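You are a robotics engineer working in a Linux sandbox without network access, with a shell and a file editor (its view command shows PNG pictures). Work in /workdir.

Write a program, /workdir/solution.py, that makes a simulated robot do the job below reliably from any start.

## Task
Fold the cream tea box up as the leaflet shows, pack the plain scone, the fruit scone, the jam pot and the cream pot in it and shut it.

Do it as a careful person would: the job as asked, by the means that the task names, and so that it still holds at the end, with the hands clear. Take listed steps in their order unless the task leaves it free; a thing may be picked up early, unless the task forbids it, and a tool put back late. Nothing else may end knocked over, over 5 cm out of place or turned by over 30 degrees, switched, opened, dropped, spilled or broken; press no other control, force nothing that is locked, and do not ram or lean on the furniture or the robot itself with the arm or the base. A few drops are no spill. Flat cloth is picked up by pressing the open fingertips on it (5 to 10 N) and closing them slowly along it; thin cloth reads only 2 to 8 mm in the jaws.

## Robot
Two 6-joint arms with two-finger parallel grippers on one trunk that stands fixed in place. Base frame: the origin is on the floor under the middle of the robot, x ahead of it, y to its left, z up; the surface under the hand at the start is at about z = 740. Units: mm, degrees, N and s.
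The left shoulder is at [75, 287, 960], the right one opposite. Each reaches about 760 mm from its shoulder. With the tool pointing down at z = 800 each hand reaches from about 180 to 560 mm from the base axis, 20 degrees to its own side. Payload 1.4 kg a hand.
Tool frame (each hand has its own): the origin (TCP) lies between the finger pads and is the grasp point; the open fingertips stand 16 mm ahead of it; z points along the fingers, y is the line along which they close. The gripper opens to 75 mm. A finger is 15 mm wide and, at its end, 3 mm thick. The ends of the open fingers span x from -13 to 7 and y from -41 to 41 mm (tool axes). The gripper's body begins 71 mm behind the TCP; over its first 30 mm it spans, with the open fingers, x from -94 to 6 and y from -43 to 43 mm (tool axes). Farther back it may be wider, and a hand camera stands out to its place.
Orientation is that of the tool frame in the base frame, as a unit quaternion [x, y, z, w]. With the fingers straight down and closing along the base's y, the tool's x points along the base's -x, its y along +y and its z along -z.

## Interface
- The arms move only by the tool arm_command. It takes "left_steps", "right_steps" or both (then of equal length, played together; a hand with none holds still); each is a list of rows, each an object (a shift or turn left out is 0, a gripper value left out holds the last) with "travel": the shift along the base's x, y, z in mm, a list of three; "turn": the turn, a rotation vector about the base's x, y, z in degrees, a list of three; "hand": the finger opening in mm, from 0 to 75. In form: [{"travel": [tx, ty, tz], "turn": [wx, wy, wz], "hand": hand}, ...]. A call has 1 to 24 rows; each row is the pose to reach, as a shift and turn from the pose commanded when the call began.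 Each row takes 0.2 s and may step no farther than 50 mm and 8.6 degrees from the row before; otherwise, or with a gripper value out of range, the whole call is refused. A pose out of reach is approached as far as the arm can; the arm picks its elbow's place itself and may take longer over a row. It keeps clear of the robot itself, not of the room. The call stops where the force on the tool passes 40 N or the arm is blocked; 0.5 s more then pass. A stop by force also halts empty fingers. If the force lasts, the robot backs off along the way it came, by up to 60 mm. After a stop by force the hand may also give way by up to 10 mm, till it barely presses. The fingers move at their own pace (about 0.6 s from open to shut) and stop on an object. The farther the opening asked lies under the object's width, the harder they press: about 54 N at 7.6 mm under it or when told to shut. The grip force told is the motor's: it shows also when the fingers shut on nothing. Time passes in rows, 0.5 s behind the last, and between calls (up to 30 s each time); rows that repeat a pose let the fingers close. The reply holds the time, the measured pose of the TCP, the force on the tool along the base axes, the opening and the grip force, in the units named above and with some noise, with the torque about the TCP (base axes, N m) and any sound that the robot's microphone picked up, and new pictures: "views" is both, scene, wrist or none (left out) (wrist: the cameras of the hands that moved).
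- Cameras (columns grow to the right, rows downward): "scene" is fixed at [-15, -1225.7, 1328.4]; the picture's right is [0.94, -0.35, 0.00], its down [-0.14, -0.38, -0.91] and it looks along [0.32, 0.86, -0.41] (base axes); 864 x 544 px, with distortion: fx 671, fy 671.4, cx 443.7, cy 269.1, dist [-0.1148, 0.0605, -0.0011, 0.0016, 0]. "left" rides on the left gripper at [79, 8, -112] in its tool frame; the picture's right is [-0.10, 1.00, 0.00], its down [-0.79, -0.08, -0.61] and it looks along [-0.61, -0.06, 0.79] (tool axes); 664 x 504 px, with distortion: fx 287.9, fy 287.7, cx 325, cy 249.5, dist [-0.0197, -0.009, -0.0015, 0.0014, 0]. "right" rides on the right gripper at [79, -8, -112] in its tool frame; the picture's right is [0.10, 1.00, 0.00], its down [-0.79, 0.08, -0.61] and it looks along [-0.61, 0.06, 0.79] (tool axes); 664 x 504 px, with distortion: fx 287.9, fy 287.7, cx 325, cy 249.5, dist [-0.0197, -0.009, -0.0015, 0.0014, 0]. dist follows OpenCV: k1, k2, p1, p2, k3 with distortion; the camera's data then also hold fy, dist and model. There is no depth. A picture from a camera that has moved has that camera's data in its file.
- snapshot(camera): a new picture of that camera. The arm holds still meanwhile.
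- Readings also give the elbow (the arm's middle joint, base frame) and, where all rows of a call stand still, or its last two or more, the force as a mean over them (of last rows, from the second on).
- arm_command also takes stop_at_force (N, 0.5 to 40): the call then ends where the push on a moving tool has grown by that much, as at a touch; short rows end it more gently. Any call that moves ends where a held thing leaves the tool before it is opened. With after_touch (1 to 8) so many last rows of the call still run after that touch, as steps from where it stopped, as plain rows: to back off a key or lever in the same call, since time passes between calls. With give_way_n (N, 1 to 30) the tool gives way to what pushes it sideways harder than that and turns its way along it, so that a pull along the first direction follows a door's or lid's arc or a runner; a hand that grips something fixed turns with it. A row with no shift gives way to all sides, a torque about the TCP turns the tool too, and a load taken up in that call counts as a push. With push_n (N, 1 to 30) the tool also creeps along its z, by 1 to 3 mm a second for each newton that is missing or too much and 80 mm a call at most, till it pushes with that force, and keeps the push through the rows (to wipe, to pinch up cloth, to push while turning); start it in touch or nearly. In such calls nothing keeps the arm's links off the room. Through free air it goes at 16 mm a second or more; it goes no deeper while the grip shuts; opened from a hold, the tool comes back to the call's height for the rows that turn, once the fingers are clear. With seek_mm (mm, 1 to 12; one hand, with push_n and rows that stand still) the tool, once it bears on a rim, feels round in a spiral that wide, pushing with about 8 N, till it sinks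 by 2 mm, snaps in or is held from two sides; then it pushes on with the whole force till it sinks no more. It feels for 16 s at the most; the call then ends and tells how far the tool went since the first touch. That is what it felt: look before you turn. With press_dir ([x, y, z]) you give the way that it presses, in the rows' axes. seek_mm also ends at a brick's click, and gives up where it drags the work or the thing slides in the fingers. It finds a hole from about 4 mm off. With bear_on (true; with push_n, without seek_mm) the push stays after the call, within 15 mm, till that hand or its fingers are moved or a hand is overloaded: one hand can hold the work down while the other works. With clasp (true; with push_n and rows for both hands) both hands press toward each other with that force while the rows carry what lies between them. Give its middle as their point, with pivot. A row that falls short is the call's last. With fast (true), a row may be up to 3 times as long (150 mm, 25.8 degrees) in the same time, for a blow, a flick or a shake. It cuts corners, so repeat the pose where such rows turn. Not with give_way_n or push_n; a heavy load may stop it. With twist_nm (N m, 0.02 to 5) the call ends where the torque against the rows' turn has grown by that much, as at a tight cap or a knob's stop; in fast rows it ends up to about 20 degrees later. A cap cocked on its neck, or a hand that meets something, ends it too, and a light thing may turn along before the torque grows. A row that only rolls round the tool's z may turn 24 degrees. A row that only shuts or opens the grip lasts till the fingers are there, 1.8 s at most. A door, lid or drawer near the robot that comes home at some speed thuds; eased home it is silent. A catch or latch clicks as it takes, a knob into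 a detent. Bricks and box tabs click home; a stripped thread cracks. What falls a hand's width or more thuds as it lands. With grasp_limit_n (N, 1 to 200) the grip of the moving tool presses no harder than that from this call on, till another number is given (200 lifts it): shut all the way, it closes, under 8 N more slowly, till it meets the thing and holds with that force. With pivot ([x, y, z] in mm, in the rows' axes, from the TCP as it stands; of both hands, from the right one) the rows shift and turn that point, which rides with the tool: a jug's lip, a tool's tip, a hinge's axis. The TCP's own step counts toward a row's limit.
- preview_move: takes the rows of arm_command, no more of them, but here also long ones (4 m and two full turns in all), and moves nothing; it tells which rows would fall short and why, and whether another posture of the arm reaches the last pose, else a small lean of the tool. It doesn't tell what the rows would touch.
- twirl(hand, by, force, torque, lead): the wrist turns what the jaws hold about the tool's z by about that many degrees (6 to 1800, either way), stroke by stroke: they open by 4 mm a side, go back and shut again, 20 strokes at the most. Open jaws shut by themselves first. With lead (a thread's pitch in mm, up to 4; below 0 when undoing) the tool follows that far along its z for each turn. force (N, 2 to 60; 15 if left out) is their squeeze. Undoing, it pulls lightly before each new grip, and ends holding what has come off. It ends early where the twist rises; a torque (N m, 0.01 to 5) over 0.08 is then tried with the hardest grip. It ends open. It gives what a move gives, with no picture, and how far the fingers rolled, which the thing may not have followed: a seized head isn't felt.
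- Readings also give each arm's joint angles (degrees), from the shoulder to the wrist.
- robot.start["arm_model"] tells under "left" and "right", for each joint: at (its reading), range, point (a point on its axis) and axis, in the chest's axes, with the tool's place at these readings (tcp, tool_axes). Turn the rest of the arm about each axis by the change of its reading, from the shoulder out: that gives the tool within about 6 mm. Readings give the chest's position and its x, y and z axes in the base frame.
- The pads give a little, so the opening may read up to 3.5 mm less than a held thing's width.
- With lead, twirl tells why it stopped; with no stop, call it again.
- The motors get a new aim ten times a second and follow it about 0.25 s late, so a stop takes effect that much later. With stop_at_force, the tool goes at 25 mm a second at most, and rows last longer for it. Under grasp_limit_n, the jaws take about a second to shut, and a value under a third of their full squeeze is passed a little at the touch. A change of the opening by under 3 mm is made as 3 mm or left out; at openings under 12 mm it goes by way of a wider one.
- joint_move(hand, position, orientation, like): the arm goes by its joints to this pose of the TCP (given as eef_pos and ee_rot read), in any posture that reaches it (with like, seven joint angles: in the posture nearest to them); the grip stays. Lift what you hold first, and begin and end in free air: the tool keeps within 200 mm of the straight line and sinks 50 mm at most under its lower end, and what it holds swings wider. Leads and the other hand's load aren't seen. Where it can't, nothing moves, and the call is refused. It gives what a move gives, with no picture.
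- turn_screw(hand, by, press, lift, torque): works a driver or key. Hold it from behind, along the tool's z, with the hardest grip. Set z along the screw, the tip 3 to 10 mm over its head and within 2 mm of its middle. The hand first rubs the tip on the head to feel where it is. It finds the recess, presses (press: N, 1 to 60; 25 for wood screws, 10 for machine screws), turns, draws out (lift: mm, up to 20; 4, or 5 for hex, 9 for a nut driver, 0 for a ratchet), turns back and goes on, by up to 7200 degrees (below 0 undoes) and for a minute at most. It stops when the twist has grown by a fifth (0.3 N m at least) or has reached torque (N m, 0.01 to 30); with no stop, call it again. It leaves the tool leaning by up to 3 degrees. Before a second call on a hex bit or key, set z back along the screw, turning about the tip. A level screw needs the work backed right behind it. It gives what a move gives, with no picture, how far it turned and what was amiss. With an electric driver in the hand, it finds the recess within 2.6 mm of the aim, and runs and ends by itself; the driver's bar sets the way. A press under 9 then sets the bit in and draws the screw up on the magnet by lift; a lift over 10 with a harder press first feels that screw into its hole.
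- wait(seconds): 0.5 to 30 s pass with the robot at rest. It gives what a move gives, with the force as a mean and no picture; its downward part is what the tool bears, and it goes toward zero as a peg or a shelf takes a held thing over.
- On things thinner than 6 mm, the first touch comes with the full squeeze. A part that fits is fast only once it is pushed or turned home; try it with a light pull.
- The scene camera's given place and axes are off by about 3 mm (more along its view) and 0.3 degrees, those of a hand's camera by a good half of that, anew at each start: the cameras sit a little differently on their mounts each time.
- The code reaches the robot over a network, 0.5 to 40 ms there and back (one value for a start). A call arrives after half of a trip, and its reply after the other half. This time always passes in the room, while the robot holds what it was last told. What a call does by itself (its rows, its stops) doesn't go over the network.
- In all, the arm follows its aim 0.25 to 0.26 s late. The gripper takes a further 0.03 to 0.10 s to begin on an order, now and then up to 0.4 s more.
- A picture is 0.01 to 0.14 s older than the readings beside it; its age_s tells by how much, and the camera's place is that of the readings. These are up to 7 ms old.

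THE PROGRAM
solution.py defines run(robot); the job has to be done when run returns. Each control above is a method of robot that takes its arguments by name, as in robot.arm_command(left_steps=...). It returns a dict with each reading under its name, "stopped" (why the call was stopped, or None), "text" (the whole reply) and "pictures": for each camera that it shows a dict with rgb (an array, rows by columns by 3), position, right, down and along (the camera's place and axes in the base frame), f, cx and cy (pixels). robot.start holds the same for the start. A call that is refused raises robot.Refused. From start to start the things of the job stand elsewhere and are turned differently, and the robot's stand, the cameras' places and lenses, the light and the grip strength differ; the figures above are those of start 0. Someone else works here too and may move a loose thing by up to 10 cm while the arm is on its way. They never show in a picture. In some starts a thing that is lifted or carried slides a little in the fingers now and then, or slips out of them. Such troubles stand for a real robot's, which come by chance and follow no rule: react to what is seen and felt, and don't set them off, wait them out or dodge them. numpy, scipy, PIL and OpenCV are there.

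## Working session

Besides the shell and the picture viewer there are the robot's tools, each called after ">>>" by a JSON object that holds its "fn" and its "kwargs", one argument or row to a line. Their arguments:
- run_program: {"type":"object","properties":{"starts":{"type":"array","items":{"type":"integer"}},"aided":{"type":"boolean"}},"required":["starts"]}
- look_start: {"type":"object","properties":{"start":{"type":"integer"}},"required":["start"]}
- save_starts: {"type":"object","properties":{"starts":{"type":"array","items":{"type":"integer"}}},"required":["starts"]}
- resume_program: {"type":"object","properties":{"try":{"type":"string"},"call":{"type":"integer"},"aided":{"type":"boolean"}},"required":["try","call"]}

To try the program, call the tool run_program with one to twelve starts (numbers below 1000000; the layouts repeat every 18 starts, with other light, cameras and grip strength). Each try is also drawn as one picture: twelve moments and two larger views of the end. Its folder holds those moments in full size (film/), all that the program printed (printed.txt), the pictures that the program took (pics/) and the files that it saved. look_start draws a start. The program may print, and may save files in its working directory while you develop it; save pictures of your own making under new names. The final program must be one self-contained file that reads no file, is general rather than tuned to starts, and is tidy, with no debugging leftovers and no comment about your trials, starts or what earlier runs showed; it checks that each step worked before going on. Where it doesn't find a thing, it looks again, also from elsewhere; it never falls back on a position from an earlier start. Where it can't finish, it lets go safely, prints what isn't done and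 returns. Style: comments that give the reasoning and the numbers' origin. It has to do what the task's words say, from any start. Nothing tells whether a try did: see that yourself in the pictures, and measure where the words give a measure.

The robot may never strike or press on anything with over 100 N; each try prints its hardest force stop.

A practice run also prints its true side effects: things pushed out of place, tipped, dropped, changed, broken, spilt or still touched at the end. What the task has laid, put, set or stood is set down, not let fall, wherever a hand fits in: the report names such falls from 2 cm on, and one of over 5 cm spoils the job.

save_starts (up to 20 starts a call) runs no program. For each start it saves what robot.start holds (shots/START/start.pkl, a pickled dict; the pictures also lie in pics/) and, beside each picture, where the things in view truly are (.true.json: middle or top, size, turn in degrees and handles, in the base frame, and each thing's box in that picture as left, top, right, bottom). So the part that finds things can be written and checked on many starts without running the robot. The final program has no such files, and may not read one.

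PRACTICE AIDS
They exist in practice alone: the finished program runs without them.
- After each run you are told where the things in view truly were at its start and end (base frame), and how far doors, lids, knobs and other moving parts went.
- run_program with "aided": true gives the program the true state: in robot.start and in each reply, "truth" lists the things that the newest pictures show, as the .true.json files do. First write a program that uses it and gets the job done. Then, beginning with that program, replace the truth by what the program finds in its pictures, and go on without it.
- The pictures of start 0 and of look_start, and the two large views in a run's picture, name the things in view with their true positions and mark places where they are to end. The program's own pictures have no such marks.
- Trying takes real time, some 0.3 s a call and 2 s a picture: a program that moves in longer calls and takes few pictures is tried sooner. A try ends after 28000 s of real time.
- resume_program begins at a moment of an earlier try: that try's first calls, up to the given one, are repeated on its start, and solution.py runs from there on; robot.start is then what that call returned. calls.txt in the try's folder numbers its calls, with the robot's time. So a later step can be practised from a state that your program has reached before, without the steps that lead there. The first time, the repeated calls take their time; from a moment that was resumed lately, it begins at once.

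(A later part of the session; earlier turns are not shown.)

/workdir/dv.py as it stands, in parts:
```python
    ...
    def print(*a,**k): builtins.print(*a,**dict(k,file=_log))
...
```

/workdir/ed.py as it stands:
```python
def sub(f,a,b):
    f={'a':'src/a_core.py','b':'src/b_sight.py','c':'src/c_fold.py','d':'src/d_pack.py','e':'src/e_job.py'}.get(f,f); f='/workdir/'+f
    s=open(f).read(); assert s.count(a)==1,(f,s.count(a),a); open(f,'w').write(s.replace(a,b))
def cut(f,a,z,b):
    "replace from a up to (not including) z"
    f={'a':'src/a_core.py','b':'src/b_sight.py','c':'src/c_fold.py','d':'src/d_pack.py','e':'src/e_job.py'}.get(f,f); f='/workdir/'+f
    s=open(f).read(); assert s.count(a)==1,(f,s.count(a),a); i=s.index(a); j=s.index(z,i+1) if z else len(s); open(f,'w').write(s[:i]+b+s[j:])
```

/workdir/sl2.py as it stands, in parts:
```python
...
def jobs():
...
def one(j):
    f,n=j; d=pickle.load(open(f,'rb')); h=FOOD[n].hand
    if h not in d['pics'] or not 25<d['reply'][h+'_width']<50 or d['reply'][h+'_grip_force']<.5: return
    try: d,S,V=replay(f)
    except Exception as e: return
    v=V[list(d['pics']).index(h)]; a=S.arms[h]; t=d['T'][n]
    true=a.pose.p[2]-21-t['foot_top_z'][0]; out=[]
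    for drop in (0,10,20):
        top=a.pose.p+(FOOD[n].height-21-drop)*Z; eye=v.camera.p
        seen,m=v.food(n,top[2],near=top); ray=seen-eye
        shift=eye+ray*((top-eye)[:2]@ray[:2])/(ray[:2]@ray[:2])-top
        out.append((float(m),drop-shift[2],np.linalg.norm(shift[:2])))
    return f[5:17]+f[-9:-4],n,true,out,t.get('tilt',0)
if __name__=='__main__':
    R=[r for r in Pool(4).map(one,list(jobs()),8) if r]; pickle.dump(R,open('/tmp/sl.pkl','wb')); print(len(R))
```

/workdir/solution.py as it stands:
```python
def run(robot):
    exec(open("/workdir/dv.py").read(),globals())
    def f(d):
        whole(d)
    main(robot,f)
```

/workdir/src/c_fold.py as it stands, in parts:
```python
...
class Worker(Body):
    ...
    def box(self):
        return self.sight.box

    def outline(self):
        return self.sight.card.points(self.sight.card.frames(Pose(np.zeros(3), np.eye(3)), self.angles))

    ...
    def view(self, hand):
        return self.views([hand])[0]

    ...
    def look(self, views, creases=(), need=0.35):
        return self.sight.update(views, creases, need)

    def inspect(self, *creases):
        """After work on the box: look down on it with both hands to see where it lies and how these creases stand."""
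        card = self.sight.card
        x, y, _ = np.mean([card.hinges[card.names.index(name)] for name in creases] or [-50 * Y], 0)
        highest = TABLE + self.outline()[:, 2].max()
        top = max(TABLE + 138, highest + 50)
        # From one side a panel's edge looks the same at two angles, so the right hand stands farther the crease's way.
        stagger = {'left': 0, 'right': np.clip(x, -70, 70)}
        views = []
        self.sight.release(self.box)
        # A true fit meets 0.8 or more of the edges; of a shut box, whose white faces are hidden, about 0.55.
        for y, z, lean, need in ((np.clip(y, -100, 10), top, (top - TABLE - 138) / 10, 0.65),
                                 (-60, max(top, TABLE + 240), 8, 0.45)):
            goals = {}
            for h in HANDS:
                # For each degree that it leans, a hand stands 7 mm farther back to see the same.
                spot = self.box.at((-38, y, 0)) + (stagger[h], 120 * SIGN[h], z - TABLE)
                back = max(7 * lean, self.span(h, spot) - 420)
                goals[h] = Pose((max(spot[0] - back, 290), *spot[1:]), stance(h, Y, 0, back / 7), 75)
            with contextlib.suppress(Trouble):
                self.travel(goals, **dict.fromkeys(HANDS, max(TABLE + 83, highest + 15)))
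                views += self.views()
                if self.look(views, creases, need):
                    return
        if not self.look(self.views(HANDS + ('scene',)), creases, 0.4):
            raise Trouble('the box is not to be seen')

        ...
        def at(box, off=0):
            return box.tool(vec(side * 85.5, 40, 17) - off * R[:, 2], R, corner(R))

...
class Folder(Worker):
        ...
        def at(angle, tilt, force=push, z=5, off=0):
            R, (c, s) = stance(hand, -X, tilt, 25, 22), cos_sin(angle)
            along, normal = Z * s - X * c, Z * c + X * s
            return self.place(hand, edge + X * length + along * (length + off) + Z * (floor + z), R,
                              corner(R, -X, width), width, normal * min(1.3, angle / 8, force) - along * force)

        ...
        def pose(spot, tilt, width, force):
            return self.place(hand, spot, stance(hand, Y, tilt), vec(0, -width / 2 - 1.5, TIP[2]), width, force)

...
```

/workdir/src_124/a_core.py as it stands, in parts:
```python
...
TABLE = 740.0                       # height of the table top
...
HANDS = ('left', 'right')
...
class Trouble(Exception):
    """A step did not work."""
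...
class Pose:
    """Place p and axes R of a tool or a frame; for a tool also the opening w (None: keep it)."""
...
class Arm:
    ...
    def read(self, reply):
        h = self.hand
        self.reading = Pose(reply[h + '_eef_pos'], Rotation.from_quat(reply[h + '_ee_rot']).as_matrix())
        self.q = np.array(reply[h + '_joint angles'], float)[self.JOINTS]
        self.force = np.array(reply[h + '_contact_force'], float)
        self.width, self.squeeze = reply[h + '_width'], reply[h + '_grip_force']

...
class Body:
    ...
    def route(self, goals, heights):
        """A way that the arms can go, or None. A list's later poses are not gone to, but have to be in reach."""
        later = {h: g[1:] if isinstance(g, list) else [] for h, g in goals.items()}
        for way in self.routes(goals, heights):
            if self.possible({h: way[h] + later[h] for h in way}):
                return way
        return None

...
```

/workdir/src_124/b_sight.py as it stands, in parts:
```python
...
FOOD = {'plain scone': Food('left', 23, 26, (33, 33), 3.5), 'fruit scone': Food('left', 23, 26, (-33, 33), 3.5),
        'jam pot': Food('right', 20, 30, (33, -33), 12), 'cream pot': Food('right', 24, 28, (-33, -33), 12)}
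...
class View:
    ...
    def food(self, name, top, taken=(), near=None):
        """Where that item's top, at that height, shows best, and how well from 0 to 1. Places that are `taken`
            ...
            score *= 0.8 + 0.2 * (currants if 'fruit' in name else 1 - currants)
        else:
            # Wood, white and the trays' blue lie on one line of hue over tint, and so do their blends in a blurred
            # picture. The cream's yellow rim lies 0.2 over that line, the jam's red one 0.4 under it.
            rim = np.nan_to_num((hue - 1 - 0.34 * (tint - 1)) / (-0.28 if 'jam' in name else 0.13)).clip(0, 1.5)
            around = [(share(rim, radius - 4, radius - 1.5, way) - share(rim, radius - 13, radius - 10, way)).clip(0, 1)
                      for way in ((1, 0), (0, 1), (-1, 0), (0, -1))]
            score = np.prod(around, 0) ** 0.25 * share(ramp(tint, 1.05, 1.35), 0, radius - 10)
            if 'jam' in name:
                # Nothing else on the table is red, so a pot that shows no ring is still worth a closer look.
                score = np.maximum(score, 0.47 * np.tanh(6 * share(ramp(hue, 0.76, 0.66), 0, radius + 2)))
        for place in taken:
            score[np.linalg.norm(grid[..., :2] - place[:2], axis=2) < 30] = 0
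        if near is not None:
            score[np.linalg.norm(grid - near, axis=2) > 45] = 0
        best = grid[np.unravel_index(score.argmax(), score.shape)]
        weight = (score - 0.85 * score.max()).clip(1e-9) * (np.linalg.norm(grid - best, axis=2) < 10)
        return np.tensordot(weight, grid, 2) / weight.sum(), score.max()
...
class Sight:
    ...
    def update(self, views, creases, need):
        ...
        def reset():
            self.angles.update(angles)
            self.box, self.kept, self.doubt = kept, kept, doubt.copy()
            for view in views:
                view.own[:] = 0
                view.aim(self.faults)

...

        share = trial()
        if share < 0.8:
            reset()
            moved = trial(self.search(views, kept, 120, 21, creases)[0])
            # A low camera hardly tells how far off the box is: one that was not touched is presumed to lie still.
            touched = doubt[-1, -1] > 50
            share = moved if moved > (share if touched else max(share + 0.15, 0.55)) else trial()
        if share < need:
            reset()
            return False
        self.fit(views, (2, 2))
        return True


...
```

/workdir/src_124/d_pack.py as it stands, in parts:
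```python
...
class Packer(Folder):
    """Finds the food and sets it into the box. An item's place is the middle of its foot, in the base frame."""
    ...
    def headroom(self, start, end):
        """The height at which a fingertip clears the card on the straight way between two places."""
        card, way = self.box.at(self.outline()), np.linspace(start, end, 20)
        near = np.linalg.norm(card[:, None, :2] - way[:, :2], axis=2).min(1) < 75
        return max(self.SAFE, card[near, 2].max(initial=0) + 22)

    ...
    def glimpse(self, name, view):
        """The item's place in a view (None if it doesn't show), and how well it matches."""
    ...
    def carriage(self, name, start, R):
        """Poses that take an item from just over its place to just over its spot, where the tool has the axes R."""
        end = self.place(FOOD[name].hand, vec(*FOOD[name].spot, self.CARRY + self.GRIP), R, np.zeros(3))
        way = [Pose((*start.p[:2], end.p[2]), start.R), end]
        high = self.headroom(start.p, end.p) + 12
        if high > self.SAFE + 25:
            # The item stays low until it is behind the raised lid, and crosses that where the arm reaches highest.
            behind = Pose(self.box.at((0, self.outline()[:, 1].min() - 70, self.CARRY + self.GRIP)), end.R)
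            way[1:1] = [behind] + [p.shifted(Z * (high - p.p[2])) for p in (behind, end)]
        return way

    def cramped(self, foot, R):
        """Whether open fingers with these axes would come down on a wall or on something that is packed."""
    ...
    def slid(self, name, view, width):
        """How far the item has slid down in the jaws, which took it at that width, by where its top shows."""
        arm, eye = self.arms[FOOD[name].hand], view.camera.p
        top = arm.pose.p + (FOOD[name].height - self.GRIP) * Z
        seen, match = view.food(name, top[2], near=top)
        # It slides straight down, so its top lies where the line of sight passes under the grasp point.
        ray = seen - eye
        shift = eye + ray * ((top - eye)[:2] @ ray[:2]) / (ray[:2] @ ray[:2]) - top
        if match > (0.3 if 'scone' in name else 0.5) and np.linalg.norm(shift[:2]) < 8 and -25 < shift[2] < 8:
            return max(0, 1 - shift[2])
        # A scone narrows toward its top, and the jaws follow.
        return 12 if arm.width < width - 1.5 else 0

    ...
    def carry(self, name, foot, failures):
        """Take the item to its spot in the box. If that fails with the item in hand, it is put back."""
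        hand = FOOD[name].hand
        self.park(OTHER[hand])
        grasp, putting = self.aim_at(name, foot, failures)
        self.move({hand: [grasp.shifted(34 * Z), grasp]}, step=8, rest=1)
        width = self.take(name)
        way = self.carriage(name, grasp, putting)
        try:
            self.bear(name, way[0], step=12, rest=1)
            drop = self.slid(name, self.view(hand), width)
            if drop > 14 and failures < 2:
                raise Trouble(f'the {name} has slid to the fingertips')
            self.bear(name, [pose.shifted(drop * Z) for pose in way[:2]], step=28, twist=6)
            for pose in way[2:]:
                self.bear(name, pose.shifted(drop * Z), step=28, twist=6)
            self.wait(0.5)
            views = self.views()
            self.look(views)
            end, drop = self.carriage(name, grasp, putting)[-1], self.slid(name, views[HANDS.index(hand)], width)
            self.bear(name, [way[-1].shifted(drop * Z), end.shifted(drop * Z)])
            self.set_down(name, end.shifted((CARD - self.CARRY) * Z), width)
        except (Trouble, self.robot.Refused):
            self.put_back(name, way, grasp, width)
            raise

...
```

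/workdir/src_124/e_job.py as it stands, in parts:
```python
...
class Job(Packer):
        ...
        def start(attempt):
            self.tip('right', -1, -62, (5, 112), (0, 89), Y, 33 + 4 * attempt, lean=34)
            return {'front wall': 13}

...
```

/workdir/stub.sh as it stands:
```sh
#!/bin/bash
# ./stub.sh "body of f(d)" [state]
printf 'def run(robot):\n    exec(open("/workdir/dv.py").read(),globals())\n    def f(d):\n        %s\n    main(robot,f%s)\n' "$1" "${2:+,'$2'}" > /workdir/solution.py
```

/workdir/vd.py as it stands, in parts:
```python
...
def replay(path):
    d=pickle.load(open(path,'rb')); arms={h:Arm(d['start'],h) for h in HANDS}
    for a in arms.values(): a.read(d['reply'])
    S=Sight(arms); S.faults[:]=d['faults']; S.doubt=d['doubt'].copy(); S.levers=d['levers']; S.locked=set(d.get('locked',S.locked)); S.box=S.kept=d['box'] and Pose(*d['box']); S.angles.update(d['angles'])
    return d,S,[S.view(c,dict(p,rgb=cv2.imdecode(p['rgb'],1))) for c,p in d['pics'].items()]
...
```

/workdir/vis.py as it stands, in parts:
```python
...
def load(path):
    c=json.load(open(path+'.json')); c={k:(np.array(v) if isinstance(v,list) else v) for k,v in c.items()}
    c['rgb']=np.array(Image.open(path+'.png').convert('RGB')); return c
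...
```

```bash
cd /workdir; cat > /tmp/e6.py <<'E'
exec(open('/workdir/ed.py').read())
sub('b',"""        if share < need:
            reset()
""","""        # A search may light on the leaflet or a tray, so a box that seems to lie far off has to fit well.
        if share < need or share < 0.6 and np.linalg.norm(self.box.p - kept.p) > 40:
            reset()
""")
sub('b',"            if 'jam' in name:\n","            if 'jam' in name and near is None:\n")
cut('d',"        high = self.headroom(start.p, end.p) + 12","        return way","""        high = self.headroom(start.p, end.p)
        if high > self.SAFE + 13:
            # The item stays low until it is behind the raised lid. It crosses that 35 mm higher than a fingertip
            # would, for it may slide until it hangs 30 mm under them.
            rear = self.outline()[:, 1].min()
            way[1:1] = [Pose(self.box.at((0, rear + y, z - TABLE)), end.R)
                        for y, z in ((-70, end.p[2]), (-70, high + 35), (85, high + 35))]
""")
cut('d',"        top = arm.pose.p + (FOOD[name].height - self.GRIP) * Z","        # A scone narrows","""        # Lower down it looks smaller, so it is sought at two depths.
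        for depth in 0, 18:
            top = arm.pose.p + (FOOD[name].height - self.GRIP - depth) * Z
            seen, match = view.food(name, top[2], near=top)
            # It slides straight down, so its top lies where the line of sight passes under the grasp point.
            ray = seen - eye
            shift = eye + ray * ((top - eye)[:2] @ ray[:2]) / (ray[:2] @ ray[:2]) - top
            if match > 0.3 and np.linalg.norm(shift[:2]) < 8 and abs(shift[2]) < 11:
                return max(0, depth + 1 - shift[2])
""")
sub('d',"""            views = self.views()
            self.look(views)
""","""            views = self.glance()
""")
sub('e',"""                views = self.views()
                self.look(views)
                foot = self.glimpse(name, views[HANDS.index(FOOD[name].hand)])[0]
""","""                foot = self.glimpse(name, self.glance()[FOOD[name].hand])[0]
""")
sub('d',"self.slid(name, views[HANDS.index(hand)], width)","self.slid(name, view, width)")
sub('d',"            views = self.glance()\n","            view = self.glance()[hand]\n")
sub('c',"""    def inspect(self, *creases):""","""    def glance(self):
        \"\"\"See from where the hands are that the box is still there; gives each hand's view.\"\"\"
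        views = self.views()
        if not self.look(views):
            raise Trouble('the box is not where it was')
        return dict(zip(HANDS, views))

    def inspect(self, *creases):""")
E
python3 /tmp/e6.py; cat > /tmp/sl3.py <<'E'
exec(open('/workdir/sl2.py').read().split('def one')[0])
def one(j):
    f,n=j
    if 'pot' not in n and not f.startswith('runs/1'): return
    d=pickle.load(open(f,'rb')); h=FOOD[n].hand
    if h not in d['pics'] or not 25<d['reply'][h+'_width']<50 or d['reply'][h+'_grip_force']<.5: return
    try: d,S,V=replay(f)
    except Exception as e: return
    v=V[list(d['pics']).index(h)]; a=S.arms[h]; t=d['T'][n]
    P=Packer.__new__(Packer); P.arms=S.arms
    return f[5:17]+f[-9:-4],n,a.pose.p[2]-21-t['foot_top_z'][0],P.slid(n,v,1000),t.get('tilt',0)
if __name__=='__main__':
    R=[r for r in Pool(2).map(one,list(jobs()),8) if r]
    for n in FOOD:
        r=[x for x in R if x[1]==n and x[2]<30]; e=np.array([x[3]-x[2] for x in r if x[3]!=12])
        print(n,len(r),'none',sum(x[3]==12 for x in r),np.round(np.percentile(e,[0,1,5,50,95,99,100]),1),[(round(x[2]),round(x[3])) for x in r if x[2]>7])
        print('   ',[(x[0],round(x[2]),round(x[3]),x[4]) for x in r if abs(x[2]-x[3])>5.5 and x[3]!=12])
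E
time python3 /tmp/sl3.py
```

```text
plain scone 125 none 0 [-2.6 -2.  -0.7  0.7  2.7  3.4  3.9] [(11, 10), (15, 17), (20, 22), (17, 15)]
    []
fruit scone 122 none 2 [-6.3 -2.3 -1.5  0.4  2.   2.7  3.5] [(11, 12), (11, 11), (8, 7), (8, 8), (12, 12), (12, 12)]
    [('125_start244_0538', 6, 0, 11)]
jam pot 168 none 8 [-2.2 -2.1 -1.3  0.8  2.7  3.3  4.6] [(9, 7), (8, 7), (21, 23), (23, 24), (22, 24)]
    []
cream pot 162 none 1 [-4.3 -4.  -3.  -0.1  2.2  3.   3.2] [(8, 4)]
    []
real	1m31.189s
user	2m41.959s
sys	0m16.595s
```

```bash
cd /workdir; ls runs/125_start244/ck_* | tail -12 | tr '\n' ' '; ./stub.sh "whole(d,'pack','shut')" 125_start244; python3 lg.py 125_start251 | cut -c1-3800 | tail -c 2600;  python3 lg.py 125_start247 | grep -o "ROLL.*EARS right" | cut -c1-900
```

```text
runs/125_start244/ck_0193.pkl runs/125_start244/ck_0205.pkl runs/125_start244/ck_0225.pkl runs/125_start244/ck_0245.pkl runs/125_start244/ck_0261.pkl runs/125_start244/ck_0275.pkl runs/125_start244/ck_0295.pkl runs/125_start244/ck_0315.pkl runs/125_start244/ck_0335.pkl runs/125_start244/ck_0466.pkl runs/125_start244/ck_0482.pkl runs/125_start244/ck_0565.pkl 1 ROLL 54 118 | 205 a [92 84] box[388.3 97 ] 1.0 LFE=92/86 IW=60/64 | 241 i [89 91] (388,95) 1.0 RFE=84/90 LFE=92/90 FW=91/90 WT=81/77 IW=99/102 | 241 ROLL 91 181 | 245 a [93 82] (388,96) 1.0 RFE=84/90 | 281 i [88 92] (389,96) 1.0 RFE=82/90 | 281 SEAT | 285 a [87 83] (388,95) 0.9 RFE=85/90 | ! 286 ['heard: click, click'] | 293 i [88 93] (389,95) 1.0 RFE=84/90 WT=82/88 IW=99/91 | 293 SEAT | 297 a [88 84] (389,95) 0.9 RFE=85/90 WT=82/88 IW=99/91 | 305 i [89 92] (387,95) 1.0 RFE=90/90 WT=88/89 IW=91/90 | 305 EARS right [1, -1] 146 | 305 HAUL [377 92] 44 | 319 i [89 89] (374,93) 0.6 | held LBE=158 | held RBE=149 LBE=94 | 339 i [90 89] (375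,92) 0.4 RBE=88/88 LBE=94/94? | 339 TIP left -1 42 52 | held BW=51 | 359 i [89 88] (371,91) 0.7 BW=17/18~ | 359 RAISE_WALL | held BW=91 LID=18 | 375 i [87 87] (373,90) 0.6 BW=43/42~ LID=5/6 | 375 BEND near wing -1 154 48 | 375 HAUL [386 44] 44 | 389 i [90 90] (385,45) -5.7 | 393 a [80 85] (385,45) -5.6 BW=42/38~ LID=5/10~ | held LID=13 RW=152 | 409 i [94 91] (385,44) -5.9 BW=42/41~ LID=2/3 RW=91/90 | 409 BEND far wing 1 154 0 | 413 a [81 78] (385,44) -5.8 LID=2/0~ | held LID=13 LW=152 | 429 i [94 89] (386,43) -5.3 LW=91/90 | 429 BEND flap 1 98 | held FL=97 | 449 i [93 92] (386,42) -5.4 LID=4/5 FL=56/56 | 454 see plain [477 447 745] 0.96 | 454 CARRY plain scone 0 | 458 see plain [479 449 745] 0.99 | 460 see plain [479 450 745] 0.97 | 470 carry [51 91] (385,43) -5.3 LID=3/0~ | 478 stow [61 91] (385,43) -5.3 | 478 see plain [422 75 743] 0.94 | 481 see fruit [413 386 745] 0.97 | 481 CARRY fruit scone 0 | 485 see fruit [416 385 745] 0.97 | 487 see fruit [416 385 745] 0.96 | 497 carry [74 91] (385,43) -5.3 | 505 stow [81 91] (386,43) -5.4 | 505 see fruit [357 81 743] 0.91 | 510 see jam p [392 -328 745] 0.84 | 510 CARRY jam pot 0 | 514 see jam p [393 -328 745] 0.78 | 516 see jam p [393 -328 745] 0.76 | 528 carry [70 78] (386,43) -5.4 LID=3/5? | 536 stow [69 88] (386,43) -5.4 RBE=84/88 BW=39/39 | 536 see jam p [416 6 743] 0.79 | 539 see cream None 0.44 | 542 see cream None 0.27 | 545 see cream [343 -400 745] 0.91 | 545 CARRY cream pot 0 | 549 see cream [341 -400 745] 0.92 | 551 see cream [341 -400 745] 0.90 | 563 carry [83 89] (386,43) -5.5 RBE=88/88 | 571 stow [82 89] box[386.7 44 ] -5.5 | 571 see cream [351 12 743] 0.95 | 575 i [93 91] (387,43) -5.3 | 576 see plain [423 75 743] 0.96 | 576 see fruit [357 80 743] 0.96 | 576 see jam p [417 6 743] 0.89 | 576 see cream [352 12 743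] 0.99 | 576 SHUT_LID | held BW=87 LID=95 FL=84 | 596 i FAILED [30 32] (387,43) -5.5 LBE=93/89? BW=88/87 LID=94/95 FL=85/84 | 600 i [69 72 74 81] box[388.6 
ROLL 11 2 | 212 i [89 91] (390,46) 0.1 RFE=84/90 LFE=86/90 FW=91/90 WT=56/74 IW=55/104 | 212 SEAT | 216 a [89 54] (389,46) -0.0 RFE=85/90 WT=59/74 IW=55/104 | ! 217 ['heard: click, click'] | 224 i [90 92] (390,46) 0.1 RFE=85/90 WT=83/89 IW=100/90 | 224 SEAT | 228 a [89 77] (389,46) 0.0 RFE=85/90 WT=82/89 IW=100/90 | 236 i [90 90] (388,46) 0.1 RFE=90/90 LFE=90/90 WT=88/90 IW=91/90 | 236 EARS right
```

>>> {"fn": "resume_program", "kwargs": {
  "try": "125_start244",
  "call": 335,
  "aided": true
}}

```text
start 244: the program ran to its end; ended at 874 s after 166 calls; force stops 0; side effects: none; picture: runs/126_start244/film.png
truly, at the start (base frame, mm): cream tea box middle [447.0, 31.0, 741.0], turned 159.0 degrees; plain scone middle [517.0, 343.0, 760.0], turned 10.0 degrees; cream tea box inside top [446.0, 30.0, 743.0], turned 159.0 degrees; fruit scone middle [428.0, 327.0, 760.0], turned 50.0 degrees; jam pot middle [393.0, -477.0, 760.0], turned -13.0 degrees; cream pot middle [413.0, -389.0, 759.0], turned -13.0 degrees; cream tea box lid middle [368.0, -170.0, 741.0], turned to 0.0 degrees (shut 90.0, open 0.0); cream tea box lid flap middle [331.0, -264.0, 741.0], turned to 0.0 degrees (shut 90.0, open 0.0); cream tea box right side middle [348.0, 70.0, 741.0], turned to 0.0 degrees (shut 90.0, open 0.0); cream tea box right lid wing middle [277.0, -138.0, 741.0], turned to 0.0 degrees (shut 90.0, open 0.0); cream tea box right front ear middle [390.0, 175.0, 741.0], turned to -0.0 degrees (shut 90.0, open 0.0); cream tea box left lid wing middle [456.0, -208.0, 741.0], turned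 to 0.0 degrees (shut 90.0, open 0.0); cream tea box back wall middle [406.0, -72.0, 741.0], turned to -0.0 degrees (shut 90.0, open 0.0); cream tea box right back ear middle [308.0, -33.0, 741.0], turned to 0.0 degrees (shut 90.0, open 0.0); cream tea box front wall middle [487.0, 134.0, 741.0], turned to -0.0 degrees (shut 90.0, open 0.0); cream tea box wall top middle [496.0, 157.0, 741.0], turned to 0.0 degrees (shut 90.0, open 0.0)
truly, at the end (base frame, mm): cream tea box inside top [387.0, 45.0, 743.0], turned 174.0 degrees; cream tea box wall top middle [396.0, 133.0, 785.0], turned to 88.9 degrees (shut 90.0, open 0.0); cream tea box right side middle [303.0, 55.0, 763.0], turned to 89.6 degrees (shut 90.0, open 0.0); cream tea box right lid wing middle [308.0, 50.0, 765.0], turned to 89.9 degrees (shut 90.0, open 0.0); cream tea box lid middle [387.0, 40.0, 781.0], turned to 95.0 degrees (shut 90.0, open 0.0); cream tea box inner wall middle [395.0, 129.0, 763.0], turned to 90.1 degrees (shut 90.0, open 0.0); cream tea box right back ear middle [319.0, -33.0, 763.0], turned to 89.3 degrees (shut 90.0, open 0.0); cream tea box front wall middle [396.0, 136.0, 763.0], turned to 89.3 degrees (shut 90.0, open 0.0); cream tea box lid flap middle [395.0, 124.0, 761.0], turned to 84.5 degrees (shut 90.0, open 0.0); cream tea box back wall middle [378.0, -43.0, 763.0], turned to 87.2 degrees (shut 90.0, open 0.0); cream tea box left side middle [471.0, 39.0, 763.0], turned to 89.6 degrees (shut 90.0, open 0.0); scone tray middle [472.0, 335.0, 745.0], turned 100.0 degrees; preserves tray middle [403.0, -433.0, 745.0], turned -13.0 degrees; box leaflet middle [700.0, 15.0, 873.0], turned -91.0 degrees
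truly, parts that move: cream tea box lid turns from 90 (shut) to 0 (open) degrees: 0 at the start, -1.2 to 95.1 on the way, 95 at the end; cream tea box lid flap turns from 90 (shut) to 0 (open) degrees: 0 at the start, -3.7 to 123.8 on the way, 84.5 at the end; cream tea box right side turns from 90 (shut) to 0 (open) degrees: 0 at the start, -0.1 to 146.8 on the way, 89.6 at the end; cream tea box right lid wing turns from 90 (shut) to 0 (open) degrees: 0 at the start, 0 to 151.2 on the way, 89.9 at the end; cream tea box right front ear turns from 90 (shut) to 0 (open) degrees: -0 at the start, -28.8 to 142.1 on the way, 89.5 at the end; cream tea box left lid wing turns from 90 (shut) to 0 (open) degrees: 0 at the start, 0 to 151.1 on the way, 90 at the end; cream tea box back wall turns from 90 (shut) to 0 (open) degrees: -0 at the start, -0.1 to 90.8 on the way, 87.2 at the end; cream tea box right back ear turns from 90 (shut) to 0 (open) degrees: 0 at the start, -28.7 to 148.7 on the way, 89.3 at the end
done
```

```bash
cd /workdir; python3 lg.py 126_start244 | cut -c1-3500; python3 lg.py 125_start251 | grep -o "NUDGE.*ROLL 54" | cut -c1-900
```

```text
resumed i 636.6 636.6 | 340 see plain [504 350 745] 0.95 | 340 CARRY plain scone 0 | 344 see plain [508 348 745] 0.98 | 346 see plain [508 348 745] 0.97 | 355 glance [47 91] (385,49) -5.2 RS=90/90 LS=90/89 RFE=90/90 LFE=90/90 RBE=89/88? LBE=93/93 FW=89/89 WT=88/89 IW=91/90 BW=42/39 LID=2/10~ FL=58/56 RW=91/90? LW=91/90? | 363 glance [55 90] (385,49) -5.2 LID=2/0~ | 363 see plain [423 78 743] 0.82 | 366 see fruit [418 333 745] 0.97 | 366 CARRY fruit scone 0 | 370 see fruit [420 332 745] 0.97 | 372 see fruit [420 332 745] 0.98 | 382 glance [73 88] (385,49) -5.1 | 390 glance [78 89] (385,49) -5.1 | 390 see fruit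 [356 84 743] 0.93 | 395 see jam p [392 -472 745] 0.88 | 395 CARRY jam pot 0 | 399 see jam p [392 -471 745] 0.79 | 401 see jam p [392 -471 745] 0.76 | ! 405 ['stopped in row 6 (right hand): the held thing left the tool | 405 bear z 83 w 28.8 [9 3 -63] tilt 0 | pack the jam pot: stopped in row 6 (right hand): the held thing left the tool | 410 i [92 93] (386,49) -5.2 LID=5/5 | 415 see jam p [392 -469 745] 0.88 | 415 CARRY jam pot 1 | 420 see jam p [391 -467 745] 0.74 | 422 see jam p [392 -467 745] 0.72 | 426 bear z 82 w 38.9 [9 -2 -7] tilt 0 | 429 bear z 237 w 38.8 [7 1 -8] tilt 3 | 434 glance [79 72] (386,50) -5.2 LW=88/90 | 437 slid 5 true 6 w 38.8 38.9 | 442 glance [79 84] (386,50) -5.2 BW=38/39 | 442 see jam p [419 12 743] 0.83 | 445 see cream [409 -384 745] 0.98 | 445 CARRY cream pot 0 | 449 see cream [411 -383 745] 0.98 | 451 see cream [411 -383 745] 0.97 | 455 bear z 81 w 46.9 [8 -0 -7] tilt 0 | 463 glance [76 83] (386,50) -5.3 | 471 glance [79 83] (386,50) -5.3 | 471 see cream [353 20 743] 0.98 | 475 i [90 93] (386,49) -5.2 LW=92/90 | 476 see plain [422 76 743] 0.94 | 476 see fruit [355 83 743] 0.97 | 476 see jam p [419 10 743] 0.89 | 476 see cream [351 18 743] 1.00 | 476 SHUT_LID | held BW=87 LID=95 FL=84 | 496 i FAILED [55 46] (386,49) -5.2 LBE=94/89? BW=88/87 LID=94/95 FL=85/84 | 500 i [59 36 66 80] (387,50) -4.8 LID=90/95 FL=81/84 | END (387,50) -4.8 RS=90/90 LS=90/89? RFE=90/90 LFE=90/90? RBE=89/89 LBE=94/89? FW=89/89 WT=88/89 IW=91/90 BW=86/87 LID=90/95 FL=81/84 RW=91/90 LW=93/90?
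NUDGE 1 0 | 155 i [93 90] (388,95) 1.1 LS=89/88? | 155 ROLL 11 2 | ! 166 ['stopped in row 7 (left hand): the held thing left the tool | ! 167 ['stopped in row 4 (left hand): the held thing left the tool | ! 170 ['stopped in row 1 (left hand): the held thing left the tool | 201 i [92 93] (388,96) 1.0 LFE=91/86 FW=54/52 WT=59/55 IW=60/64 | 201 ROLL 54
```

```bash
cd /workdir
rm -rf src_126; cp -r src src_126; awk 'length>120{print FILENAME": "FNR}' src/*.py; ./stub.sh "whole(d)"
```

```text
(no output)
```

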